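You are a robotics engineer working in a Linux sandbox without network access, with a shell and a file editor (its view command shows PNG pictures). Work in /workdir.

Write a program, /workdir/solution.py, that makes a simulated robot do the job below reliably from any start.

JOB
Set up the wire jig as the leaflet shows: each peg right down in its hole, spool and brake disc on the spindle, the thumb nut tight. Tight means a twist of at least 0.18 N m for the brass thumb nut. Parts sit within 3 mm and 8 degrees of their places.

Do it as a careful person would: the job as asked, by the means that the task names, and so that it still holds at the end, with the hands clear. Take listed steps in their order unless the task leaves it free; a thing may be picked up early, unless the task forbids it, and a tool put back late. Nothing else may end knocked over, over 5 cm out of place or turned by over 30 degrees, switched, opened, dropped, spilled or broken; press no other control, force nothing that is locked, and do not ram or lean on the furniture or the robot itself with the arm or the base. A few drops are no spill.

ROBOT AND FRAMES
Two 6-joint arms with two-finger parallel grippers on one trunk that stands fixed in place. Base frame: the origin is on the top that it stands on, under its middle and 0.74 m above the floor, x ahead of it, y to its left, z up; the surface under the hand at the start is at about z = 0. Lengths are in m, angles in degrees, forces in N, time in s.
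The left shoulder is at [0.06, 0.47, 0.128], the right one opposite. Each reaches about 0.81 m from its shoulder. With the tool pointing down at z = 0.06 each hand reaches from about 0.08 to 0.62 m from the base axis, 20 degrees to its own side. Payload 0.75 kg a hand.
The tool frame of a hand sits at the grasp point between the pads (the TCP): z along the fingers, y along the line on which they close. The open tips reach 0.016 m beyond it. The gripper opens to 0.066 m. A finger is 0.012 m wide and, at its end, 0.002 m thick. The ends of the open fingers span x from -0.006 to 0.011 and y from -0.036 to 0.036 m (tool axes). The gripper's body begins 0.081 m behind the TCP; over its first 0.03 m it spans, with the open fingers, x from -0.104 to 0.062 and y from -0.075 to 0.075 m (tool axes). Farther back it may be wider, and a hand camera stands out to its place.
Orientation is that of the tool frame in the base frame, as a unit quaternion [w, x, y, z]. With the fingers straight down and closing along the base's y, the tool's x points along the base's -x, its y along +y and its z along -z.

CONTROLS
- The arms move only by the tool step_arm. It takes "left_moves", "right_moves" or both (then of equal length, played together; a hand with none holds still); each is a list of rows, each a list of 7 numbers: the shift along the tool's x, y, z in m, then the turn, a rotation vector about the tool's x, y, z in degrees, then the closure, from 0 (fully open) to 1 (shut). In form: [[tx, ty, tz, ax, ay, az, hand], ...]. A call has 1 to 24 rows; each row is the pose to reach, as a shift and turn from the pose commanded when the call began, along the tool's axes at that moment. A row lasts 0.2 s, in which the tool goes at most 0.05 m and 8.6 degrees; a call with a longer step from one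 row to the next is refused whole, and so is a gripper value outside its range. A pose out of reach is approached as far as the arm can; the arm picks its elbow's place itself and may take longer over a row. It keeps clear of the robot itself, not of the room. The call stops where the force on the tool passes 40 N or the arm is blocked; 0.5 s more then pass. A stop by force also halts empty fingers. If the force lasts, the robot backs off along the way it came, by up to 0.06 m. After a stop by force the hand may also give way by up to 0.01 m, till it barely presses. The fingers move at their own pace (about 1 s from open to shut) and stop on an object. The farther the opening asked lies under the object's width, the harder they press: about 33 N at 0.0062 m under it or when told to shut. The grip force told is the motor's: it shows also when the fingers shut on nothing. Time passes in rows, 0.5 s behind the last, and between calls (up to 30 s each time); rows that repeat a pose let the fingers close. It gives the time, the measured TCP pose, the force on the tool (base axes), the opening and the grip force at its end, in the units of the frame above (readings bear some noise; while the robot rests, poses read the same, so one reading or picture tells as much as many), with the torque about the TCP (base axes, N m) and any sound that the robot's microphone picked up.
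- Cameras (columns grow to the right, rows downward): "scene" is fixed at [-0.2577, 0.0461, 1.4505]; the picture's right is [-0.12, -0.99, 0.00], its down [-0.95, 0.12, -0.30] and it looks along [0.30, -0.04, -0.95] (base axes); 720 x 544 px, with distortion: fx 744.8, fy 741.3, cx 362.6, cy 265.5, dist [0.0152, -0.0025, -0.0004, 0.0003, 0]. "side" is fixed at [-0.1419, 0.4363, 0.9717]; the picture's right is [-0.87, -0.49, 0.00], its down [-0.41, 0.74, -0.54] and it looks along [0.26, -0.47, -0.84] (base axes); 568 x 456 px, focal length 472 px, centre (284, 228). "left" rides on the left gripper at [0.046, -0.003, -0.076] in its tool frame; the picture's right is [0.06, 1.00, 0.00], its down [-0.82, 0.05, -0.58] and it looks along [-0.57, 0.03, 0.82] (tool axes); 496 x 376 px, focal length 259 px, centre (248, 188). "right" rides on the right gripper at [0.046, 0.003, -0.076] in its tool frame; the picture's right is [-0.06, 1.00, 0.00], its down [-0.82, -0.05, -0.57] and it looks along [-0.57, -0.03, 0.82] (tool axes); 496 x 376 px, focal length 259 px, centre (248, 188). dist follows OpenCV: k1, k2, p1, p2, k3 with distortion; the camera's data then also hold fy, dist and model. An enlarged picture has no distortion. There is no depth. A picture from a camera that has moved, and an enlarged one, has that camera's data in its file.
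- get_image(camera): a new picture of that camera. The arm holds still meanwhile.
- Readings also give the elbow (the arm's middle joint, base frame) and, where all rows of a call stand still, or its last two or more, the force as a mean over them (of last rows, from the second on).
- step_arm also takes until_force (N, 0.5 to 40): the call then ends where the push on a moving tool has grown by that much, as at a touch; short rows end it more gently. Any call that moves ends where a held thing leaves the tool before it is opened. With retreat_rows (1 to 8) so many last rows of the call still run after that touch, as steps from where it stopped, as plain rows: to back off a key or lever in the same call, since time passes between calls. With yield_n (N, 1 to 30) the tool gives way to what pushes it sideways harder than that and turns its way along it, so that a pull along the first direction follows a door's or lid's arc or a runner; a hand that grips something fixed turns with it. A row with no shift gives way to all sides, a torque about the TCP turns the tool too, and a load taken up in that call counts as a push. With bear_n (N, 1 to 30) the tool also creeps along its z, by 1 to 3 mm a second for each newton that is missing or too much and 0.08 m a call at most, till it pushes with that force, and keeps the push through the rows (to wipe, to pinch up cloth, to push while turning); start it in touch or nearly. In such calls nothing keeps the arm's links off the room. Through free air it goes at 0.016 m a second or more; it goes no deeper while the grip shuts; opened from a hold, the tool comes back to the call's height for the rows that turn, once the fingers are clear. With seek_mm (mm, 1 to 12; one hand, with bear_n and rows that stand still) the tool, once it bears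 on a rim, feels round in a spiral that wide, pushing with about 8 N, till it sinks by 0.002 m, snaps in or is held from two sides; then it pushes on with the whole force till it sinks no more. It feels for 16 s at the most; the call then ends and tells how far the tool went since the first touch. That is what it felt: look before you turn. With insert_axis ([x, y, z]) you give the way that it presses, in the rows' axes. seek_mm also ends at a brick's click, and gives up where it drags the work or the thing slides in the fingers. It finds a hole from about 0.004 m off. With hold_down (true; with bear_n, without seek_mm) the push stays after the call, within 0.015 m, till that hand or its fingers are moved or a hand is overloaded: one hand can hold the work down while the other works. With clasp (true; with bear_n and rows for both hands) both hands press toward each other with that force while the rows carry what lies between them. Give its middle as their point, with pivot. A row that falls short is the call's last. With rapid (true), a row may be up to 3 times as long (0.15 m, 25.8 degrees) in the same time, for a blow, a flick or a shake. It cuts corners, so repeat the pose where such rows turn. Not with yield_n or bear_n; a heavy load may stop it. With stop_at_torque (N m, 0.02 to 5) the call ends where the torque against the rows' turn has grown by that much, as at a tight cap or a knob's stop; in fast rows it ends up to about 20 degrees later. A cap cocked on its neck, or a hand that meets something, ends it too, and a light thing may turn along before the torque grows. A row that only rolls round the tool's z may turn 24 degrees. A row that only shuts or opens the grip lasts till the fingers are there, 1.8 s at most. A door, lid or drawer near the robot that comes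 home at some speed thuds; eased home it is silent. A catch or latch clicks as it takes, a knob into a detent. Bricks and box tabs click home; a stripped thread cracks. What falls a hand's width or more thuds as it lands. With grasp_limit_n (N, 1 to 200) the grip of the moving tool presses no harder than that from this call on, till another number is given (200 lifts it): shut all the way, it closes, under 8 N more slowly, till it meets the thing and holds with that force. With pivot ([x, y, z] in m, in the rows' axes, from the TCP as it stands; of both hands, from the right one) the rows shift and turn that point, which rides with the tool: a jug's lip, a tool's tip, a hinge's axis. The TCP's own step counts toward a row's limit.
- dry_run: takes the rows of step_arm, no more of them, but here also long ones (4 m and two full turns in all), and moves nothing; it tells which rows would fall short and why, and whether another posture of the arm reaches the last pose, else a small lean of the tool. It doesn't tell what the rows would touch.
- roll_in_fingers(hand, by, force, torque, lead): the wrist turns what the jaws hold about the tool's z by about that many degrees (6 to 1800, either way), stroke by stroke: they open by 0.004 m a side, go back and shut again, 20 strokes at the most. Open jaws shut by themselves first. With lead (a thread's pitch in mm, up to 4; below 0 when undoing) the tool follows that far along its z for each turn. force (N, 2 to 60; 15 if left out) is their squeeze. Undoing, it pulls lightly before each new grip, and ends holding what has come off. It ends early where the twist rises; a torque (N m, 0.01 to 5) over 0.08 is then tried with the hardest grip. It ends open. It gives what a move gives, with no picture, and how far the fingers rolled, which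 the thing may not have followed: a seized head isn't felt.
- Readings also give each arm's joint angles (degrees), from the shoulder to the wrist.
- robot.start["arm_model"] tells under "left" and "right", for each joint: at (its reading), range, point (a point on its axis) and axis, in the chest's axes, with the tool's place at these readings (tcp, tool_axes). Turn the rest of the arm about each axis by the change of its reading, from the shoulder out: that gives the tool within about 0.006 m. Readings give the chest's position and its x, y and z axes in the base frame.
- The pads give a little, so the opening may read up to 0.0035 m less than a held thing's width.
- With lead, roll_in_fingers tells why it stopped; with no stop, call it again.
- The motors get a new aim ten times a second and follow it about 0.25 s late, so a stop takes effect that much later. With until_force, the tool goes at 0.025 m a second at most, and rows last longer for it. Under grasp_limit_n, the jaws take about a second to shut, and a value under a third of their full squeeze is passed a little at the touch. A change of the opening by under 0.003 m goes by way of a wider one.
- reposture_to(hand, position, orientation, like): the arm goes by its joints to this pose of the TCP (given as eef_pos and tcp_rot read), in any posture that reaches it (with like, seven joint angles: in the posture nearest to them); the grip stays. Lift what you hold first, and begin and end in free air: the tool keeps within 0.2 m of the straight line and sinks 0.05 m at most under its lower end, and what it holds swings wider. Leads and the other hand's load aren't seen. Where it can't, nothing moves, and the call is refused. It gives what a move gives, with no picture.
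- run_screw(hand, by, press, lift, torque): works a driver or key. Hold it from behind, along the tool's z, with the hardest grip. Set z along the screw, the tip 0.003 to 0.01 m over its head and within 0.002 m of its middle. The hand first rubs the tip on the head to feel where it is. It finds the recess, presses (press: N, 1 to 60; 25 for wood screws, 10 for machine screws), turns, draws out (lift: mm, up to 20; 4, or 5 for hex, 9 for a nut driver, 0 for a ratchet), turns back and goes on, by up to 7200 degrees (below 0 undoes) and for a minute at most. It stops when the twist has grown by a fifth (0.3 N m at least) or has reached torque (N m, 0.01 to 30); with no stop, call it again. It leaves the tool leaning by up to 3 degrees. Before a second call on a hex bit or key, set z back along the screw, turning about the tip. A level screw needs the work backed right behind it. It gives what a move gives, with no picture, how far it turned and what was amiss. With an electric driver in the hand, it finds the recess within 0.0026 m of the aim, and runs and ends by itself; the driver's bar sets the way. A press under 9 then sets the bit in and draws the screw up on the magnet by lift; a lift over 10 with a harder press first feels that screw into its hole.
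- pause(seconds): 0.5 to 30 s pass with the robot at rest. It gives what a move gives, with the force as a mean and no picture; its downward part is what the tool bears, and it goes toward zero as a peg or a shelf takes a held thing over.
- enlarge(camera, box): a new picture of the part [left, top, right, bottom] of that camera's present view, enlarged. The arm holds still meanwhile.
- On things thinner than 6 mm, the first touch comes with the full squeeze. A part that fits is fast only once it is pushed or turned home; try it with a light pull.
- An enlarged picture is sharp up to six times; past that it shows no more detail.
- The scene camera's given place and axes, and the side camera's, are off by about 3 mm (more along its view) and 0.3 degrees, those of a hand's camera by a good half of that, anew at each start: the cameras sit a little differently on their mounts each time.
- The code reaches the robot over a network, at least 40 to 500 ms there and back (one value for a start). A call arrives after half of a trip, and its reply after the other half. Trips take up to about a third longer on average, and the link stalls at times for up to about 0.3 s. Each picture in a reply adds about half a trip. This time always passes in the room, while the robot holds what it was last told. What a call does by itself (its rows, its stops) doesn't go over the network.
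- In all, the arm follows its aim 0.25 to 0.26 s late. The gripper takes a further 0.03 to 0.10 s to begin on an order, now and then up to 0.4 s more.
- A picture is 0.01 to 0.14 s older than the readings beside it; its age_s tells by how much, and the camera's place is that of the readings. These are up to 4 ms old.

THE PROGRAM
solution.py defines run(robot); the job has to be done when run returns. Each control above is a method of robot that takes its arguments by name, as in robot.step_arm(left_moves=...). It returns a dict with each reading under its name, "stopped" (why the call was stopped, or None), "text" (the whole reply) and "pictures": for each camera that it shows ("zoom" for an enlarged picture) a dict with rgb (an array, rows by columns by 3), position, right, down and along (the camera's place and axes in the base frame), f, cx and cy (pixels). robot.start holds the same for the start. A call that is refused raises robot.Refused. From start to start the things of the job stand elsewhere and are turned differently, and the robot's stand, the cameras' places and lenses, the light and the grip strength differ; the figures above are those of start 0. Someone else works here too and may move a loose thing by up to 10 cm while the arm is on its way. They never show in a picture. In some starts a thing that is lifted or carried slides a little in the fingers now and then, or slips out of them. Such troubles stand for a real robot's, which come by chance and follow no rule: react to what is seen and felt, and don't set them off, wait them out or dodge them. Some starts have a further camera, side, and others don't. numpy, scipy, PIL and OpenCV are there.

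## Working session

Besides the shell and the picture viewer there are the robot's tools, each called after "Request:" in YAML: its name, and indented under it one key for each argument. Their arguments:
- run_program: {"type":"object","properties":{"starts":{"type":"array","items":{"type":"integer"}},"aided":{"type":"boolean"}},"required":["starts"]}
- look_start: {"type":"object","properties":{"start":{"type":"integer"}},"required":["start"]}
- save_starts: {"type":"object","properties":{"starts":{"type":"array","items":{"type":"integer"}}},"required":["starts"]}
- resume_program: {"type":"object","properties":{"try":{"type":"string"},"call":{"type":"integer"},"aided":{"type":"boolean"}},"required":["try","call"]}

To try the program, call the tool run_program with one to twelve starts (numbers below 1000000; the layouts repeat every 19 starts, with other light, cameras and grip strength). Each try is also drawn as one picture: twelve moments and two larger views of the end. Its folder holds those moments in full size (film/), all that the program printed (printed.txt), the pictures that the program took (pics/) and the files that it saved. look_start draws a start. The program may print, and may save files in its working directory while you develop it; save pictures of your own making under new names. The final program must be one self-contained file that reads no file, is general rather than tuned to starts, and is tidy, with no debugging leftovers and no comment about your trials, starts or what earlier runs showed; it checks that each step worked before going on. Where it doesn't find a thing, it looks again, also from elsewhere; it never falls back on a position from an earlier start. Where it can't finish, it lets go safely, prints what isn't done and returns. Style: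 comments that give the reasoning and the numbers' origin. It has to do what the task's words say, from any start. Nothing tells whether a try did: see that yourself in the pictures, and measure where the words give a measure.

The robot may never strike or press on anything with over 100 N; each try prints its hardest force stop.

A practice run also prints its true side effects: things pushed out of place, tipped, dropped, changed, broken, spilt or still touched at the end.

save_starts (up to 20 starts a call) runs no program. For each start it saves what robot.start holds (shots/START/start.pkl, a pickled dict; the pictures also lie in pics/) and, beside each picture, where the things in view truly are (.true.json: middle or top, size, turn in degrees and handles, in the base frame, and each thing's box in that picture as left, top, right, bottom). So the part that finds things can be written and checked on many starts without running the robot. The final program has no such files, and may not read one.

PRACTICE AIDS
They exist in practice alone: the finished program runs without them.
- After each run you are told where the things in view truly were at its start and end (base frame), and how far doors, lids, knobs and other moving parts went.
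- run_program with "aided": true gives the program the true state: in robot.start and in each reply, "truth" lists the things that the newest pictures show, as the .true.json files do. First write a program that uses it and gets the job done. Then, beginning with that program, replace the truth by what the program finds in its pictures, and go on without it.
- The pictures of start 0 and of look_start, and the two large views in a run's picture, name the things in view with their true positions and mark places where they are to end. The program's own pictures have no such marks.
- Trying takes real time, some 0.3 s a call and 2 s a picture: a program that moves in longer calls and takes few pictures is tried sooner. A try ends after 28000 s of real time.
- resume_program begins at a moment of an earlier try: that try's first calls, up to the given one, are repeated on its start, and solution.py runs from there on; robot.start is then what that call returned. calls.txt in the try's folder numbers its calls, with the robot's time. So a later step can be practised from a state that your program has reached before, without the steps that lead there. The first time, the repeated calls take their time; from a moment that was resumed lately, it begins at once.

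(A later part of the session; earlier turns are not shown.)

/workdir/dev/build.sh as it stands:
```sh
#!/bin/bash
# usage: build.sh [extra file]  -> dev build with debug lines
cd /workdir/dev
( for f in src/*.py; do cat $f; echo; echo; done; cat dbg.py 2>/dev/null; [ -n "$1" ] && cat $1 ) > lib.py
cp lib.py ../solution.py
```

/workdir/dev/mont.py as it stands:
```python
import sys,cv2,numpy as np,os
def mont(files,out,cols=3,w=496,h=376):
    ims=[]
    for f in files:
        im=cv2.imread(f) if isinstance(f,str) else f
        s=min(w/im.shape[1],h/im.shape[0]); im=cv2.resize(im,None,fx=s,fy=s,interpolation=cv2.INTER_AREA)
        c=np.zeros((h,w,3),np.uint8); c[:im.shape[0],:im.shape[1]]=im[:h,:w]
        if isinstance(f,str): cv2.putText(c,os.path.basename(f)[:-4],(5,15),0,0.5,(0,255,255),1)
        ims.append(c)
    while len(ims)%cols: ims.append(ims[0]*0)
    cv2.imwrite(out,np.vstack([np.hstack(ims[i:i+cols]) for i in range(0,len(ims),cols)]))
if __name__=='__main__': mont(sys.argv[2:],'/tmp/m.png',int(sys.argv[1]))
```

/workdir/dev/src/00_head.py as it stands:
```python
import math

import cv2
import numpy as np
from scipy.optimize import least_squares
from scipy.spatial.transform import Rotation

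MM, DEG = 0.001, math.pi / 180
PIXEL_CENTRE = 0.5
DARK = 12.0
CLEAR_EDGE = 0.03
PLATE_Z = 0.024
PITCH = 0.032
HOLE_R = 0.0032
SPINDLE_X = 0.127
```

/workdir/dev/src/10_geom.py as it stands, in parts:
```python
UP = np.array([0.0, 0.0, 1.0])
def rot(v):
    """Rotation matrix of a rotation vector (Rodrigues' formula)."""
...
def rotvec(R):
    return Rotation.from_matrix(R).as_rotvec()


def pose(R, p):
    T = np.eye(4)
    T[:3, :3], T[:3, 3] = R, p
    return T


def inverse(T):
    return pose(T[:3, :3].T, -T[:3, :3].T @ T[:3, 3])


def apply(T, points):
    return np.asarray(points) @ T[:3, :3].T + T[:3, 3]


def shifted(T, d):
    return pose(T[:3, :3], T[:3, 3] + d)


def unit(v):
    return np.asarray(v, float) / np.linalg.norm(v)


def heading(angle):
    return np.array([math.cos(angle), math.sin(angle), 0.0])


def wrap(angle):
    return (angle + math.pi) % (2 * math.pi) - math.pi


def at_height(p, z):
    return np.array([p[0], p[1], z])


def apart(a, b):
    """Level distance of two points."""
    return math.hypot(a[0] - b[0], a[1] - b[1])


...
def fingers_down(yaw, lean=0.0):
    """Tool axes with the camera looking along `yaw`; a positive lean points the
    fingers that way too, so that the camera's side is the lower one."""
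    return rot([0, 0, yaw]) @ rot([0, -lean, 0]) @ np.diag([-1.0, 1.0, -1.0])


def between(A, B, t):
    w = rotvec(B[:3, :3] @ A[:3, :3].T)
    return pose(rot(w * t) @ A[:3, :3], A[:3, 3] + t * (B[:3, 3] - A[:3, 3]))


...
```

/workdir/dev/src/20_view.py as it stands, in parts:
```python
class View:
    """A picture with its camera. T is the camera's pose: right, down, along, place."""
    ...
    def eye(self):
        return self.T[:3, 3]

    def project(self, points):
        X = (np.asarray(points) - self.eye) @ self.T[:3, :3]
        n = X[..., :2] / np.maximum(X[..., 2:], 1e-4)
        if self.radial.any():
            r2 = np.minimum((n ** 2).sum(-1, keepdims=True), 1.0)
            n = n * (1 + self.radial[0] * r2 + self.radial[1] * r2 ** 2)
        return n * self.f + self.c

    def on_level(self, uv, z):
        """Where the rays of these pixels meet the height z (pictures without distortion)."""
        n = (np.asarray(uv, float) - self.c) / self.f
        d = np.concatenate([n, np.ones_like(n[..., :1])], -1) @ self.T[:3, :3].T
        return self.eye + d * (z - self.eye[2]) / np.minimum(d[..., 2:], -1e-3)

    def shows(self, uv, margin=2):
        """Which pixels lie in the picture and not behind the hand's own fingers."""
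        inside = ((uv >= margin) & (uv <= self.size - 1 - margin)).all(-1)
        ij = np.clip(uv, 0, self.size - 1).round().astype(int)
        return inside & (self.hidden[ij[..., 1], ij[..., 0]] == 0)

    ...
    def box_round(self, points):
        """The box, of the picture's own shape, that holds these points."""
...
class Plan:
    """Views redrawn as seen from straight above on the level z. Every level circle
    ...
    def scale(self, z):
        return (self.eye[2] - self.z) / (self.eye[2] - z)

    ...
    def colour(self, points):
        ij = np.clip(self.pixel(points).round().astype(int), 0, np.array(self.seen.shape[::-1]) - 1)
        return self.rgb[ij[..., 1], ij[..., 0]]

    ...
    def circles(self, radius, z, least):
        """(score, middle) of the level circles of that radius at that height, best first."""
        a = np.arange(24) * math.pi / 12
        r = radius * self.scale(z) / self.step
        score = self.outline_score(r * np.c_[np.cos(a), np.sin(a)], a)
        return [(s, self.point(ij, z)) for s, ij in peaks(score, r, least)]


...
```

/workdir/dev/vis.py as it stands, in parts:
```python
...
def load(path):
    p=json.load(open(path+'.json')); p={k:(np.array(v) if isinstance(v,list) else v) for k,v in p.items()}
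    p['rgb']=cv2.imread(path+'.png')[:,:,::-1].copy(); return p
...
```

```bash
cd /workdir/dev && cat > src/30_arm.py <<'EOF'
class Chain:
    """The arm's kinematics as the motors read them, from robot.start["arm_model"]."""

    def __init__(self, start, side):
        model = start["arm_model"][side]
        self.used = [k for k, axis in enumerate(model["axis"]) if any(axis)]
        chest = pose(np.array(start["chest axes"]).T, start["chest position"])
        self.at = np.radians(model["at"])[self.used]
        self.limits = np.radians(model["range"])[self.used]
        self.points = apply(chest, np.array(model["point"])[self.used])
        self.axes = [unit(chest[:3, :3] @ model["axis"][k]) for k in self.used]
        axes = Rotation.from_matrix(np.array(model["tool_axes"]).T).as_matrix()
        self.tool = chest @ pose(axes, model["tcp"])
        self.shoulder = self.points[1]

    def frames(self, q):
        """The tool's pose, and a point on each joint's axis with that axis."""
        G, points, axes = np.eye(4), [], []
        for axis, point, turn in zip(self.axes, self.points, q - self.at):
            axes.append(G[:3, :3] @ axis)
            points.append(G[:3, :3] @ point + G[:3, 3])
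            R = rot(axis * turn)
            G = G @ pose(R, point - R @ point)
        return G @ self.tool, np.array(points), np.array(axes)

    def forward(self, q):
        return self.frames(q)[0]

    def solve(self, T, q):
        """Joint angles near q that give the pose T, or None (Newton's method)."""
        for _ in range(25):
            F, points, axes = self.frames(q)
            error = np.r_[T[:3, 3] - F[:3, 3], rotvec(T[:3, :3] @ F[:3, :3].T)]
            if np.abs(error).max() < 1e-5:
                return q
            J = np.vstack([np.cross(axes, F[:3, 3] - points).T, axes.T])
            step = np.linalg.solve(J.T @ J + 1e-6 * np.eye(6), J.T @ error)
            q = q + step * min(1, 0.5 / np.abs(step).max())
        return None

    def posture(self, T):
        """The elbow-up posture for the pose T, or None if it isn't well within reach."""
        wrist = T[:3, 3] - WRIST_TO_TCP * T[:3, 2]
        if not NEAR_REACH < np.linalg.norm(wrist - self.shoulder) < FAR_REACH:
            return None
        q = np.radians([0.0, 10.0, 85.0, 0.0, 85.0, 0.0])
        for joint, way in ((0, wrist - self.shoulder), (5, -T[:3, 0])):
            F, _, axes = self.frames(q)
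            now = F[:3, 3] - self.shoulder if joint == 0 else -F[:3, 0]
            q[joint] += wrap(math.atan2(way[1], way[0]) - math.atan2(now[1], now[0])) * np.sign(axes[joint][2])
        q = self.solve(T, q)
        if q is None:
            return None
        q = wrap(q)
        inside = (q > self.limits[:, 0] + LIMIT_MARGIN) & (q < self.limits[:, 1] - LIMIT_MARGIN)
        return q if inside.all() and q[4] > 2 * LIMIT_MARGIN else None


class Arm:
    """One arm. All poses that go in and out are true ones, in the jig's world: the
    difference from the readings is learnt from what the hand's camera sees."""

    # Spread of the unknowns: 6 joint zeros, the camera's place and turn on the hand, the
    # arm's place in the scene camera's world, and the droop of 4 joints per metre of lever.
    PRIOR = np.r_[[3 * DEG] * 6, [2 * MM] * 3, [0.2 * DEG] * 3, 10 * MM, 10 * MM, 2 * MM,
                  1.5 * DEG, 1.5 * DEG, 3 * DEG, 3 * DEG]

    def __init__(self, robot, side):
        self.robot, self.side = robot, side
        self.chain = Chain(robot.start, side)
        self.mount = inverse(self.chain.tool) @ View(robot.start["pictures"][side]).T
        self.errors, self.sightings = np.zeros(len(self.PRIOR)), []
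        self.note(robot.start)
        self.aim = self.q + SAG
        self.closure = 1 - self.width / FULL_OPENING
        self.camera_size = np.array(robot.start["pictures"][side]["rgb"].shape[1::-1])
        self.blank = robot.start["pictures"][side]

    def note(self, reply):
        """Keep the readings of a reply. The pose is told more finely than the joints."""
        self.reply, side = reply, self.side
        w, x, y, z = reply[side + "_tcp_rot"]
        T = pose(Rotation.from_quat([x, y, z, w]).as_matrix(), reply[side + "_eef_pos"])
        told = np.radians(reply[side + "_joint angles"])[self.chain.used]
        fine = self.chain.solve(T, told)
        self.q = told if fine is None or np.abs(fine - told).max() > DEG else fine
        self.width = reply[side + "_grip_width"]
        return reply

    # ---- readings and truth

    def levers(self, q):
        """The lever of the hand's weight about each of the four middle joints."""
        T, points, axes = self.chain.frames(q)
        return np.cross(axes, T[:3, 3] - 0.6 * WRIST_TO_TCP * T[:3, 2] - points)[1:5, 2]

    def joint_errors(self, q):
        return self.errors[:6] + np.r_[0, self.errors[15:] * self.levers(q), 0]

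    def true_pose(self, q):
        return shifted(self.chain.forward(q + self.joint_errors(q)), self.errors[12:15])

    @property
    def T(self):
        return self.true_pose(self.q)

    @property
    def camera(self):
        """The camera's true pose in the tool's frame."""
        return pose(rot(self.errors[9:12]) @ self.mount[:3, :3], self.mount[:3, 3] + self.errors[6:9])

    def joints_for(self, T, near=None):
        """The joint readings at which the tool truly has the pose T, or None."""
        T = shifted(T, -self.errors[12:15])
        q = self.chain.posture(T) if near is None else self.chain.solve(T, near + self.joint_errors(near))
        return None if q is None else q - self.joint_errors(q - self.joint_errors(q))

    def learn(self, C, weight):
        """Take in that the camera now truly has the pose C; `weight` is the inverse of that
        pose's covariance. All sightings so far are fitted anew (Gauss-Newton)."""
        self.sightings.append((self.q.copy(), self.levers(self.q), C, weight))
        for _ in range(3):
            H, g = np.diag(self.PRIOR ** -2), -self.errors * self.PRIOR ** -2
            for q, levers, seen, W in self.sightings:
                T, points, axes = self.chain.frames(q + self.errors[:6] + np.r_[0, self.errors[15:] * levers, 0])
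                model = T @ self.camera
                J = np.zeros((6, len(g)))
                J[:, :6] = np.vstack([np.cross(axes, model[:3, 3] - points).T, axes.T])
                J[:3, 6:9] = J[3:, 9:12] = T[:3, :3]
                J[:3, 12:15] = np.eye(3)
                J[:, 15:] = J[:, 1:5] * levers
                miss = np.r_[seen[:3, 3] - model[:3, 3] - self.errors[12:15],
                             rotvec(seen[:3, :3] @ model[:3, :3].T)]
                H, g = H + J.T @ W @ J, g + J.T @ W @ miss
            self.errors = self.errors + np.linalg.solve(H, g)

    # ---- seeing

    def frame(self, picture):
        """A View of a picture of this hand, at the camera's true pose, the fingers masked."""
        view = View(picture)
        view.T = self.camera
        for sign in (1, -1):
            outline = view.project(FINGER_OUTLINE * [1, sign, 1] + [0, sign * self.width / 2, 0])
            cv2.fillConvexPoly(view.hidden, cv2.convexHull(outline.clip(-2e4, 2e4).astype(np.int32)), 1)
        view.T = self.T @ self.camera
        return view

    def look(self, at=None):
        """A new picture, enlarged round the points `at` if they are given."""
        if "mean force" not in self.reply["text"] or not self.rested:
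            self.note(self.robot.pause(seconds=0.5))    # the joints creep a little after a move
            self.rested = True
        if at is None:
            picture = self.robot.get_image(camera=self.side)["pictures"][self.side]
        else:
            box = self.frame(self.blank).box_round(at)
            picture = self.robot.enlarge(camera=self.side, box=box)["pictures"]["zoom"]
        view = self.frame(picture)
        keep_view(self, view, picture)  # DBG
        return view

    # ---- moving

    def send(self, aims, **options):
        """One step_arm call through these joint aims. Rows count from the pose last commanded."""
        origin = inverse(self.chain.forward(self.aim))
        rows = []
        for aim in aims:
            D = origin @ self.chain.forward(aim)
            rows.append([float(v) for v in (*D[:3, 3], *np.degrees(rotvec(D[:3, :3])), self.closure)])
        before = self.q
        reply = self.note(self.robot.step_arm(**{self.side + "_moves": rows}, **options))
        self.rested = False
        keep_move(self, before, aims, options)  # DBG
        # The commanded pose is never told, and stops change it. But each joint rests within
        # its friction of it, so the readings keep the reckoning from drifting.
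        self.aim = np.clip(aims[-1], self.q + SAG - FRICTION, self.q + SAG + FRICTION)
        return reply

    def follow(self, path, **options):
        """Move through these joint readings. A joint moves only once its aim leads it by its
        friction, so each aim is put that far ahead, in the way that the joint has to go."""
        aims, aim, q = [], self.aim.copy(), self.q.copy()
        for goal in path:
            moving = np.abs(goal - q) > STILL
            ahead = np.where(moving, goal + SAG + np.sign(goal - q) * FRICTION, aim)
            A, B = self.chain.forward(aim), self.chain.forward(ahead)
            n = max(1, math.ceil(np.linalg.norm(A[:3, 3] - B[:3, 3]) / ROW_SHIFT),
                    math.ceil(np.linalg.norm(rotvec(A[:3, :3].T @ B[:3, :3])) / ROW_TURN))
            aims += [aim + (ahead - aim) * (k + 1) / n for k in range(n)]
            aim, q = ahead, np.where(moving, goal, q)
        for k in range(0, len(aims), MOST_ROWS):
            reply = self.send(aims[k:k + MOST_ROWS], **options)
            if reply["stopped"]:
                return reply["stopped"]
        return None

    def line(self, goals, step):
        """Joint readings along straight lines through these true poses, a row per `step`."""
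        path, A, q = [], self.T, self.q
        for B in goals:
            n = max(1, math.ceil(np.linalg.norm(A[:3, 3] - B[:3, 3]) / step),
                    math.ceil(np.linalg.norm(rotvec(A[:3, :3].T @ B[:3, :3])) / (0.7 * ROW_TURN)))
            for k in range(n):
                q = self.joints_for(between(A, B, (k + 1) / n), q)
                if q is None:
                    raise Trouble("the arm doesn't reach there")
                path.append(q)
            A = B
        return path

    def slide(self, *goals, step=0.015, **options):
        return self.follow(self.line(goals, step), **options)

    def miss(self, goal, point):
        """How far a point of the tool is from where the goal pose has it."""
        return apply(goal, point) - apply(self.T, point)

    def settle(self, goal, point, tolerance, tries=4):
        """Correct until a point of the tool is where the goal pose has it, within `tolerance`
        sideways and twice that in height."""
        for _ in range(tries):
            miss = self.miss(goal, point)
            if math.hypot(*miss[:2]) < tolerance and abs(miss[2]) < 2 * tolerance:
                return True
            if self.slide(goal):
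                return False
        return False

    def grip(self, width, **options):
        """Open or shut the fingers to that width, with the arm still."""
        self.closure = float(np.clip(1 - width / FULL_OPENING, 0, 1))
        return self.send([self.aim] * 2, **options)


class Trouble(Exception):
    """A step didn't work; the caller lets go safely and tries again."""
EOF
cat >> src/00_head.py <<'EOF'
WRIST_TO_TCP = 0.20
NEAR_REACH, FAR_REACH = 0.14, 0.592
LIMIT_MARGIN = 6 * DEG
FULL_OPENING = 0.066
FRICTION = np.radians([0.27, 0.8, 0.45, 0.1, 0.2, 0.3])
SAG = np.radians([0.0, -0.7, 0.0, 0.0, -0.1, 0.0])
STILL = 0.06 * DEG
ROW_SHIFT, ROW_TURN, MOST_ROWS = 0.045, 7.8 * DEG, 24
FINGER_OUTLINE = np.array([[-0.003, -0.0005, 0.017], [0.008, -0.0005, 0.017], [0.008, 0.003, 0.017],
                           [-0.022, 0.002, -0.05], [0.028, 0.002, -0.05], [0.028, 0.02, -0.05],
                           [0.028, 0.06, -0.05], [-0.022, 0.06, -0.05]])
EOF
cat > src/25_jig.py <<'EOF'
GRID = np.array([[i * PITCH, j * PITCH, 0.0] for j in range(-2, 3) for i in range(-2, 3)])


def dark_spots(rgb, size):
    """Middles of the roundish spots, up to `size` pixels wide, that are much darker than
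    what lies round them."""
    grey = cv2.GaussianBlur(np.asarray(rgb, np.float32).mean(2), (0, 0), 0.7)
    n = 2 * int(size) + 1
    ground = cv2.morphologyEx(grey, cv2.MORPH_CLOSE, cv2.getStructuringElement(cv2.MORPH_ELLIPSE, (n, n)))
    dark = ((grey < 0.65 * ground) & (ground > 35)).astype(np.uint8)
    _, labels, stats, middles = cv2.connectedComponentsWithStats(dark)
    spots = []
    for k, (x, y, w, h, area) in enumerate(stats):
        if k and area >= 6 and x > 0 and y > 0 and x + w < grey.shape[1] and y + h < grey.shape[0]:
            spread = np.linalg.eigvalsh(np.cov(np.nonzero(labels[y:y + h, x:x + w] == k), bias=True)) + 1 / 12
            full = 4 * math.pi * math.sqrt(spread[0] * spread[1])    # an ellipse's area
            if area > 0.93 * full and spread[0] > 0.1 * spread[1]:
                spots.append([*middles[k], 4 * math.sqrt(spread[1])])
    return np.array(spots).reshape(-1, 3)


def match(points, marks, tolerance):
    """Index pairs of the points that have a mark within the tolerance, and of those marks."""
    if not len(points) or not len(marks):
        return np.zeros(0, int), np.zeros(0, int)
    d = np.linalg.norm(points[:, None, :2] - marks[None, :, :2], axis=2)
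    near = np.nonzero(d.min(1) < tolerance)[0]
    return near, d.argmin(1)[near]


def fit_lattice(marks, pitch, nodes, tolerance):
    """The level pose that lays most of the nodes on marks, and how many those are."""
    best, count = None, 0
    for middle in marks:
        d = marks - middle
        for step in d[np.abs(np.hypot(d[:, 0], d[:, 1]) - pitch) < tolerance]:
            R = rot([0, 0, math.atan2(step[1], step[0])])
            for node in nodes:
                T = pose(R, middle - R @ node)
                n = len(match(apply(T, nodes), marks, 2 * tolerance)[0])
                if n > count:
                    best, count = T, n
        if count == len(nodes):
            break
    for _ in range(2 if best is not None else 0):
        i, j = match(apply(best, nodes), marks, 2 * tolerance)
        a, b = nodes[i] - nodes[i].mean(0), marks[j] - marks[j].mean(0)
        R = rot([0, 0, math.atan2(np.cross(a, b)[:, 2].sum(), (a * b).sum())])
        best, count = pose(R, marks[j].mean(0) - R @ nodes[i].mean(0)), len(i)
    return best, count


def find_jig(plan):
    """The plate's pose (x towards the spindle, origin in its middle hole), or None."""
    size = 2 * HOLE_R * plan.scale(PLATE_Z) / plan.step
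    spots = dark_spots(plan.rgb, 1.2 * size)
    spots = spots[np.abs(spots[:, 2] / size - 1) < 0.4]
    marks = np.array([plan.point(s[:2], PLATE_Z) for s in spots]).reshape(-1, 3)
    # Only spots with two neighbours a pitch away can be holes.
    d = np.linalg.norm(marks[:, None] - marks[None], axis=2)
    T, count = fit_lattice(marks[(np.abs(d - PITCH) < 1.5 * MM).sum(1) >= 2], PITCH, GRID, 1.5 * MM)
    if count < 21:      # with fewer, a whole row might be missing
        return None
    # The brown board shows beside the plate on the spindle's side only.
    board = [[x, y, BOARD_Z - PLATE_Z] for x in (0.115, 0.135, 0.15) for y in (-0.06, -0.045, 0.045, 0.06)]

    def brownness(T):
        rgb = plan.colour(apply(T, board)) + 1
        return np.median(rgb[:, 0] / rgb[:, 2])

    return max((T @ pose(rot([0, 0, k * math.pi / 2]), [0, 0, 0]) for k in range(4)), key=brownness)


def camera_from_holes(view, holes, doubt):
    """The camera's true pose from the plate's holes, with its weight (inverse covariance), or
    None. view.T is the guess; where it puts the holes may be wrong by `doubt`."""
    spots = dark_spots(view.rgb, 0.06 * view.f[0])
    spots = spots[view.shows(spots[:, :2])]
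    marks = view.on_level(spots[:, :2], PLATE_Z)
    width = spots[:, 2] / view.f[0] * ((marks - view.eye) @ view.T[:3, 2])
    sized = (width > HOLE_R) & (width < 3.2 * HOLE_R)
    spots, marks, guess = spots[sized, :2], marks[sized], view.T
    loose = np.r_[[doubt] * 3, [doubt / 0.25] * 3]

    def place(x):
        view.T = pose(rot(x[3:]) @ guess[:3, :3], guess[:3, 3] + x[:3])

    def misfit(x, i, j):
        place(x)
        return np.r_[(view.project(holes[j]) - spots[i]).ravel() / SPOT_NOISE, x / loose]

    shifts = [np.zeros(3)]
    if doubt > PITCH / 4 and len(marks):    # any hole near the most central spot may be its own
        mark = marks[np.linalg.norm(marks - np.median(marks, 0), axis=1).argmin()]
        shifts = [hole - mark for hole in holes if apart(hole, mark) < 2 * doubt]
    best, top = None, 0
    for shift in shifts:
        x, fit = np.r_[shift, 0, 0, 0], None
        for tolerance in (min(PITCH / 4, 2 * doubt), 3 * MM, MM):
            place(x)
            i, j = match(view.on_level(spots, PLATE_Z), holes, tolerance)
            if len(i) < 3:
                fit = None
                break
            fit = least_squares(misfit, x, args=(i, j), loss="soft_l1", f_scale=2, x_scale=loose)
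            x = fit.x
        if fit is not None:
            place(x)
            # Holes that should show and don't speak against a fit that is off by a row.
            score = len(i) - 0.5 * (view.shows(view.project(holes), 8).sum() - len(i)) * (len(shifts) > 1)
            if score > top:
                J = fit.jac[:-6]
                best, top = (view.T, J.T @ J, len(i)), score
    view.T = guess
    if best is None or (len(shifts) > 1 and top < 8):
        return None
    # However sharp the picture, the readings beside it have their rounding and noise.
    C, H, count = best
    noise = np.diag(np.r_[[0.15 * MM] * 3, [0.05 * DEG] * 3] ** -2)
    return C, H - H @ np.linalg.solve(H + noise, H), count
EOF
cat >> src/00_head.py <<'EOF'
BOARD_Z = 0.012
SPOT_NOISE = 0.2
EOF
cat > dbg.py <<'EOF'
# ---- development logging
import pickle as _pickle, time as _time
LOG = []
def keep_view(arm, view, picture):
    LOG.append(dict(kind='pic', side=arm.side, pic=picture, T=view.T.copy(), tool=arm.T, q=arm.q.copy(), width=arm.width, hidden=view.hidden, cam=arm.camera, tag=TAG[0], time=arm.reply['time']))
def keep_move(arm, before, aims, options):
    LOG.append(dict(kind='move', side=arm.side, before=before, aim0=arm.aim.copy(), aims=np.array(aims), q=arm.q.copy(), T=arm.T, options=options, tag=TAG[0], r={k: v for k, v in arm.reply.items() if k != 'pictures'}))
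TAG = ['']
def dbg(*a):
    print(*[np.array2string(x, precision=2, suppress_small=True, max_line_width=200) if isinstance(x, np.ndarray) else (f'{x:.2f}' if isinstance(x, float) else x) for x in a], flush=True)
def save_log():
    _pickle.dump(LOG, open('log.pkl', 'wb'))
EOF
cat > e4.py <<'EOF'
def extra(r):
    return ' | '.join(l for l in r['text'].split('\n') if not l.startswith(('left_','right_','chest','time','left joints','right joints')))
def swing(arm,T):
    q=arm.joints_for(T); A=arm.T
    n=int(max(2,np.linalg.norm(A[:3,3]-T[:3,3])/0.03,np.abs(q-arm.q).max()/(6*DEG)))+1
    return arm.follow([arm.q+(q-arm.q)*(k+1)/n for k in range(n)])
def run(robot):
  try:
    L=Arm(robot,'left'); truth=robot.start['truth']
    v=View(robot.start['pictures']['scene'])
    z=View(robot.enlarge(camera='scene',box=v.box_round([[.05,.13,0],[.3,-.2,0],[.05,-.2,0],[.3,.13,0]]))['pictures']['zoom'])
    jig=find_jig(Plan([z],(0,-.25),(.4,.2),0.02,0.001)); dbg(jig[:3,3]*1e3,jig[:3,0]*100)
    holes=apply(jig,GRID); c=jig[:3,3]; d=c-L.chain.shoulder; az=math.atan2(d[1],d[0])
    swing(L,pose(fingers_down(az),at_height(c-0.2*heading(az),0.22)))
    for k,(yaw,lean,back,zz) in enumerate([(0,-10,0,.17),(50,0,0,.10),(-50,15,0,.10),(0,20,.07,.11),(0,-10,-.03,.09)]):
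        swing(L,pose(fingers_down(az+yaw*DEG,lean*DEG),at_height(c-back*heading(az),zz)))
        v=L.look(); C,W,n=camera_from_holes(v,holes,0.025 if k==0 else 0.006); dbg('cal',n,(C-v.T)[:3,3]*1e3,rotvec(C[:3,:3]@v.T[:3,:3].T)/DEG); L.learn(C,W)
    dbg(L.errors[:6]/DEG,L.errors[6:9]*1e3,L.errors[12:15]*1e3,L.errors[15:]/DEG)
    for name,r,h,lean,off in [('black',.012,16,0,0),('red',.009,10,0,.002),('white',.006,6,15,0),('white',.006,12,0,.003)]:
        t=[t for t in truth if name in t['name']][0]; truth.remove(t); p=at_height(t['centre'],.039)
        d=p-L.chain.shoulder; R=fingers_down(math.atan2(d[1],d[0]),lean*DEG); g=np.array([.0025,0,.0])
        G=pose(R,p-[0,0,0.008]-R@[.0025,0,.007]); L.closure=1-(2*r+.016)/.066
        TAG[0]=name+' find'; swing(L,shifted(G,[0,0,.055])); v=L.look()
        P=Plan([v],p[:2]-.035,p[:2]+.035,.039,.0005); s,p2=P.circles(r,.039,.3)[0]; dbg(name,s,(p2-p)*1e3)
        G=pose(R,p2-[0,0,0.008]-R@[.0025,0,.007]); TAG[0]=name+' down'
        L.slide(shifted(G,[0,0,.02])); dbg('miss',L.miss(shifted(G,[0,0,.02]),g)*1e3)
        L.slide(G,step=.007); dbg('miss',L.miss(G,g)*1e3); L.settle(G,g,.001); dbg('miss',L.miss(G,g)*1e3)
        L.grip(0); dbg('width',L.width*1e3,L.reply['left_finger_force'],L.miss(G,g)*1e3, extra(L.reply))
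        tip=apply(inverse(L.T),p2-[0,0,.029]); tip[1]=0; axis=L.T[:3,:3].T@UP; axis[1]=0
        TAG[0]=name+' lift'; G=L.T
        dbg(L.slide(shifted(G,[0,0,.016]),step=.004),L.slide(shifted(G,[0,0,.06])),L.width*1e3)
        hole=holes[h]; d=hole-L.chain.shoulder; R=fingers_down(math.atan2(d[1],d[0]),math.atan2(axis[0],-axis[2])*-1); dbg('axis',R@axis,tip*1e3)
        H=pose(R,hole+[off,0,0]-R@tip); swing(L,shifted(H,[0,0,.05])); L.slide(shifted(H,[0,0,.025]))
        TAG[0]=name+' hover'; v=L.look(); C,W,n=camera_from_holes(v,holes,0.003); dbg('cal',n,(C-v.T)[:3,3]*1e3); L.learn(C,W)
        L.look(at=apply(L.T,[tip+axis*a+[b*(r+.004),e*(r+.004),0] for a in(0,.031) for b in(-1,1) for e in (-1,1)]))
        H1=shifted(H,[0,0,.004]); L.slide(H1,step=.007); dbg('miss',L.miss(H1,tip)*1e3)
        for k in range(3): L.slide(H1); dbg('miss',L.miss(H1,tip)*1e3)
        TAG[0]=name+' seek'; t0=L.reply['time']
        rr=L.send([L.aim]*2,bear_n=10,seek_mm=4,insert_axis=[float(-a) for a in axis]); dbg('seek',rr['time']-t0,-L.miss(H,tip)*1e3,rr['left_contact_force'],rr['stopped'],extra(rr))
        L.look(at=apply(L.T,[tip+axis*a+[b*(r+.004),e*(r+.004),0] for a in(0,.031) for b in(-1,1) for e in (-1,1)]))
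        L.grip(2*r+.012); dbg('open',-L.miss(H,tip)*1e3); G=L.T; L.slide(shifted(G,[0,0,.02]),shifted(G,[0,0,.07]),step=.01); L.look()
  finally: save_log()
EOF
./build.sh e4.py; sed -i 's/if "mean force" not in self.reply\["text"\] or not self.rested:/if not self.rested:/; s/        self.aim = self.q + SAG$/        self.aim, self.rested = self.q + SAG, False/' src/30_arm.py; ./build.sh e4.py
```

```text
(no output)
```

Request:
run_program:
  starts: [0]
  aided: true

```text
start 0: the program ran to its end; ended at 215 s after 119 calls; force stops 0; side effects: none; picture: runs/006_start0/film.png
truly, at the start (base frame, m): large black peg middle [0.145, 0.293, 0.025], turned -115.0 degrees; large black peg middle [0.149, 0.181, 0.025], turned -115.0 degrees; medium red peg middle [0.078, 0.268, 0.025], turned -115.0 degrees; medium red peg middle [0.19, 0.272, 0.025], turned -115.0 degrees; medium red peg middle [0.103, 0.202, 0.025], turned -115.0 degrees; small white peg middle [0.099, 0.314, 0.025], turned -115.0 degrees; small white peg middle [0.169, 0.227, 0.025], turned -115.0 degrees; small white peg middle [0.058, 0.223, 0.025], turned -115.0 degrees; small white peg middle [0.124, 0.248, 0.025], turned -115.0 degrees; jig wire spool middle [0.017, -0.218, 0.013], turned -88.0 degrees; brake disc middle [0.195, -0.263, 0.005], turned 74.0 degrees; brass thumb nut middle [0.122, -0.251, 0.007], turned 94.0 degrees; brass wire spool middle [0.48, -0.545, 0.013], turned -90.0 degrees; copper wire spool middle [0.51, -0.465, 0.013], turned -90.0 degrees; peg block middle [0.124, 0.248, 0.011], turned -115.0 degrees; leaflet middle [0.463, -0.013, 0.133], turned -89.0 degrees
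truly, at the end (base frame, m): large black peg middle [0.208, 0.011, 0.041], turned -121.0 degrees; large black peg middle [0.148, 0.182, 0.025], turned -114.0 degrees; medium red peg middle [0.101, 0.157, 0.009], turned 121.0 degrees; medium red peg middle [0.189, 0.272, 0.025], turned -114.0 degrees; medium red peg middle [0.102, 0.202, 0.025], turned -114.0 degrees; small white peg middle [0.148, 0.006, 0.041], turned -123.0 degrees; small white peg middle [0.184, -0.035, 0.032], turned -167.0 degrees; small white peg middle [0.057, 0.223, 0.025], turned -114.0 degrees; small white peg middle [0.123, 0.247, 0.025], turned -114.0 degrees; jig wire spool middle [0.017, -0.218, 0.013], turned -88.0 degrees; brake disc middle [0.195, -0.263, 0.005], turned 74.0 degrees; brass thumb nut middle [0.122, -0.251, 0.007], turned 94.0 degrees; brass wire spool middle [0.48, -0.545, 0.013], turned -90.0 degrees; copper wire spool middle [0.51, -0.465, 0.013], turned -90.0 degrees; leaflet middle [0.463, -0.013, 0.133], turned -89.0 degrees; peg block middle [0.123, 0.247, 0.011], turned -114.0 degrees
[182.03 -19.7   24.  ] [  -0.74 -100.      0.  ]
cal 23 [ 9.13 -6.19 -0.14] [ 2.63 -3.07  0.21]
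cal 18 [ 0.51  1.72 -0.17] [-0.06  0.08  0.02]
cal 17 [ 1.44 -1.1  -0.29] [ 0.17  0.6  -0.08]
cal 22 [ 1.15  0.8  -0.05] [-0.11  0.16 -0.08]
cal 15 [-0.74  0.04 -0.04] [-0.15 -0.16  0.04]
[ 1.43  0.02  0.43 -3.59  1.51  0.9 ] [-0.78  0.75 -1.29] [15.54 -6.91 -1.58] [ 0.01  0.2  -0.21  0.49]
black 1.0 [ 7.5 -3.5  0. ]
miss [-0.26 -1.46  1.12]
miss [-0.33 -2.73  2.56]
miss [0.52 0.36 0.53]
width 22.60 32.50 [0.16 0.74 0.15] 
None None 22.60
axis [-0.  0.  1.] [ 3.05  0.   27.84]
cal 10 [ 0.34 -0.16  0.28]
miss [ 1.07 -0.26  3.37]
miss [ 0.62 -0.45  5.84]
miss [0.62 0.56 1.04]
miss [-1.23  1.9  -1.66]
seek 18.10 [ 0.62 -5.45 -0.2 ] [-3.5, 5.1, 9.4] None the left tool went since the first touch: [-0.0023, -0.0005, -0.0018]
open [ 3.01 -3.53 -7.6 ]
red 0.896861 [ 9.5 -4.   0. ]
miss [ 1.87 -2.27 -0.21]
miss [ 0.78 -1.32  2.49]
miss [ 0.22 -0.75  0.01]
width 16.60 32.20 [-0.31  0.11 -0.61] 
None None 16.60
axis [ 0. -0.  1.] [ 2.81  0.   28.61]
cal 6 [ 0.4   0.33 -0.34]
miss [1.67 0.09 3.29]
miss [ 1.81 -0.28  3.37]
miss [ 1.53 -1.2   2.74]
miss [-1.6  -1.92  0.82]
seek 18.30 [ 4.5  -7.04  1.55] [-5.2, 4.5, 10.7] None the left tool went since the first touch: [0.0009, -0.0013, 0.0]
open [15.   -4.27 -4.04]
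white 0.9770233 [ 9.5 -4.   0. ]
miss [ 0.01 -2.83  3.08]
miss [ 0.45 -2.26  1.53]
miss [-0.03 -0.66  1.6 ]
width 10.40 32.70 [-0.54 -0.07  1.61] 
None None 10.40
axis [ 0. -0.  1.] [ 7.5   0.   25.73]
cal 9 [ 0.01 -0.13 -0.32]
miss [ 1.16 -0.67  2.67]
miss [ 1.   -0.91  2.59]
miss [-0.87 -1.8   1.29]
miss [-1.35  0.96  0.33]
seek 18.30 [  1.87 -10.95   1.71] [-3.4, 6.2, 8.9] None the left tool went since the first touch: [0.0002, -0.001, -0.0003]
open [ 9.87 -7.41 -5.62]
white 0.9781901 [ 7.5 -4.   0. ]
miss [-1.32 -1.59  1.45]
miss [-0.7  -0.81  0.41]
miss [-0.22  0.15 -1.82]
width 10.70 33.20 [ 0.04 -0.33 -2.31] 
None None 10.70
axis [ 0. -0.  1.] [ 2.58  0.   30.31]
cal 8 [-0.26  0.06 -0.18]
miss [ 1.24 -0.27  1.68]
miss [0.67 0.86 1.67]
miss [0.28 0.74 1.69]
miss [-0.88 -2.01  1.55]
seek 18.10 [ 1.58 -2.03  0.51] [-1.0, 4.9, 8.5] None the left tool went since the first touch: [-0.0008, 0.0028, -0.0016]
open [ 0.08  1.05 -8.67]
```

```bash
cd /workdir/runs; head -c 2500 $(ls -d */ | tail -1)printed.txt
```

```text
[182.03 -19.7   24.  ] [  -0.74 -100.      0.  ]
cal 23 [ 9.13 -6.19 -0.14] [ 2.63 -3.07  0.21]
cal 18 [ 0.51  1.72 -0.17] [-0.06  0.08  0.02]
cal 17 [ 1.44 -1.1  -0.29] [ 0.17  0.6  -0.08]
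cal 22 [ 1.15  0.8  -0.05] [-0.11  0.16 -0.08]
cal 15 [-0.74  0.04 -0.04] [-0.15 -0.16  0.04]
[ 1.43  0.02  0.43 -3.59  1.51  0.9 ] [-0.78  0.75 -1.29] [15.54 -6.91 -1.58] [ 0.01  0.2  -0.21  0.49]
black 1.0 [ 7.5 -3.5  0. ]
miss [-0.26 -1.46  1.12]
miss [-0.33 -2.73  2.56]
miss [0.52 0.36 0.53]
width 22.60 32.50 [0.16 0.74 0.15] 
None None 22.60
axis [-0.  0.  1.] [ 3.05  0.   27.84]
cal 10 [ 0.34 -0.16  0.28]
miss [ 1.07 -0.26  3.37]
miss [ 0.62 -0.45  5.84]
miss [0.62 0.56 1.04]
miss [-1.23  1.9  -1.66]
seek 18.10 [ 0.62 -5.45 -0.2 ] [-3.5, 5.1, 9.4] None the left tool went since the first touch: [-0.0023, -0.0005, -0.0018]
open [ 3.01 -3.53 -7.6 ]
red 0.896861 [ 9.5 -4.   0. ]
miss [ 1.87 -2.27 -0.21]
miss [ 0.78 -1.32  2.49]
miss [ 0.22 -0.75  0.01]
width 16.60 32.20 [-0.31  0.11 -0.61] 
None None 16.60
axis [ 0. -0.  1.] [ 2.81  0.   28.61]
cal 6 [ 0.4   0.33 -0.34]
miss [1.67 0.09 3.29]
miss [ 1.81 -0.28  3.37]
miss [ 1.53 -1.2   2.74]
miss [-1.6  -1.92  0.82]
seek 18.30 [ 4.5  -7.04  1.55] [-5.2, 4.5, 10.7] None the left tool went since the first touch: [0.0009, -0.0013, 0.0]
open [15.   -4.27 -4.04]
white 0.9770233 [ 9.5 -4.   0. ]
miss [ 0.01 -2.83  3.08]
miss [ 0.45 -2.26  1.53]
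miss [-0.03 -0.66  1.6 ]
width 10.40 32.70 [-0.54 -0.07  1.61] 
None None 10.40
axis [ 0. -0.  1.] [ 7.5   0.   25.73]
cal 9 [ 0.01 -0.13 -0.32]
miss [ 1.16 -0.67  2.67]
miss [ 1.   -0.91  2.59]
miss [-0.87 -1.8   1.29]
miss [-1.35  0.96  0.33]
seek 18.30 [  1.87 -10.95   1.71] [-3.4, 6.2, 8.9] None the left tool went since the first touch: [0.0002, -0.001, -0.0003]
open [ 9.87 -7.41 -5.62]
white 0.9781901 [ 7.5 -4.   0. ]
miss [-1.32 -1.59  1.45]
miss [-0.7  -0.81  0.41]
miss [-0.22  0.15 -1.82]
width 10.70 33.20 [ 0.04 -0.33 -2.31] 
None None 10.70
axis [ 0. -0.  1.] [ 2.58  0.   30.31]
cal 8 [-0.26  0.06 -0.18]
miss [ 1.24 -0.27  1.68]
miss [0.67 0.86 1.67]
miss [0.28 0.74 1.69]
miss [-0.88 -2.01  1.55]
seek 18.10 [ 1.58 -2.03  0.51] [-1.0, 4.9, 8.5] None the left tool went since the first touch: [-0.0008, 0.0028, -0.0016]
open [ 0.08  1.05 -8.67]
```

```bash
cd /workdir/runs/006_start0/pics; F=$(ls *zoom.png | tail -8); python3 ../../../dev/mont.py 4 $F; cd /workdir/dev; python3 - <<'EOF'
from lib import *
import pickle
L=pickle.load(open('../runs/006_start0/log.pkl','rb'))
np.set_printoptions(precision=2,suppress=True,linewidth=200,floatmode='fixed',sign=' ')
for l in L:
    if l['kind']=='move' and l['tag'] in('black hover','black seek','red hover','red seek'):
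        print(l['tag'],len(l['aims']),'dq',(l['q']-l['before'])/DEG,'daim',(l['aims'][-1]-l['aim0'])/DEG,'e',(l['aims'][-1]-l['q']-SAG)/DEG)
EOF
```

```text
black hover 3 dq [-0.04  0.99  2.17 -0.24 -3.37  0.17] daim [-0.12  1.34  2.43 -0.20 -3.67  0.06] e [-0.35  0.31  0.59 -0.06 -0.33  0.21]
black hover 1 dq [ 0.01  0.15  0.25 -0.16 -0.43  0.05] daim [-0.13 -1.60  0.14  0.00 -0.13  0.00] e [-0.42 -1.44  0.33  0.10  0.10  0.16]
black hover 1 dq [-0.09 -0.31 -0.46  0.28  0.57 -0.16] daim [-0.15 -0.64 -0.90  0.20  0.40 -0.56] e [-0.33 -1.13 -0.10  0.02 -0.07 -0.24]
black hover 1 dq [-0.14 -0.34  0.01 -0.05 -0.33 -0.19] daim [ 0.00 -0.33  0.90 -0.20 -0.40  0.00] e [-0.13 -0.79  0.78 -0.13 -0.14 -0.05]
black seek 2 dq [ 0.22 -0.38  1.86 -0.06 -3.39 -0.06] daim [ 0.00  0.00  0.00  0.00  0.00  0.00] e [-0.35 -0.41 -1.41 -0.04  3.25  0.01]
black seek 2 dq [-0.38  0.81  0.13  0.10 -0.26 -0.29] daim [ 0.00  0.00  0.00  0.00  0.00  0.00] e [ 0.12 -1.25 -0.55 -0.14  0.44  0.31]
black seek 8 dq [-0.09 -2.96 -6.09 -0.02 10.89 -0.15] daim [ 0.00 -4.14 -7.16  0.00 11.29  0.00] e [ 0.20 -1.98 -1.53 -0.08  0.60  0.45]
red hover 3 dq [ 0.27  1.48  1.77  0.02 -3.35  0.16] daim [ 0.08  1.59  2.22 -0.20 -3.85  0.00] e [ 0.07  0.11  0.85 -0.20 -0.61  0.13]
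red hover 1 dq [ 0.04 -0.51  0.83 -0.06 -0.98 -0.23] daim [-0.51 -1.60  0.40 -0.10 -0.41 -0.56] e [-0.48 -0.98  0.02 -0.13  0.37 -0.20]
red hover 1 dq [-0.09 -0.02 -0.09  0.05  0.37  0.16] daim [-0.21 -0.18 -0.90  0.00  0.57  0.60] e [-0.39 -0.95 -0.79 -0.15  0.41  0.24]
red hover 1 dq [-0.38 -0.08 -0.27 -0.11  0.44 -0.15] daim [-0.12 -0.15 -0.34 -0.08  0.21 -0.60] e [-0.01 -0.87 -0.52 -0.08 -0.03 -0.21]
red seek 2 dq [-0.29  0.15  0.12  0.51 -2.61 -1.92] daim [ 0.00  0.00  0.00  0.00  0.00  0.00] e [ 0.28 -0.95 -0.57 -0.59  2.58  1.70]
red seek 2 dq [-1.20  0.68  0.04 -0.28 -0.32 -0.04] daim [ 0.00  0.00  0.00  0.00  0.00  0.00] e [ 1.52 -1.49 -0.52  0.26  0.66  0.11]
red seek 8 dq [ 0.01 -3.30 -6.27 -0.07 11.83 -0.16] daim [ 0.00 -4.70 -6.98  0.00 11.68  0.00] e [ 0.26 -2.20 -1.16  0.17  0.05  0.27]
```

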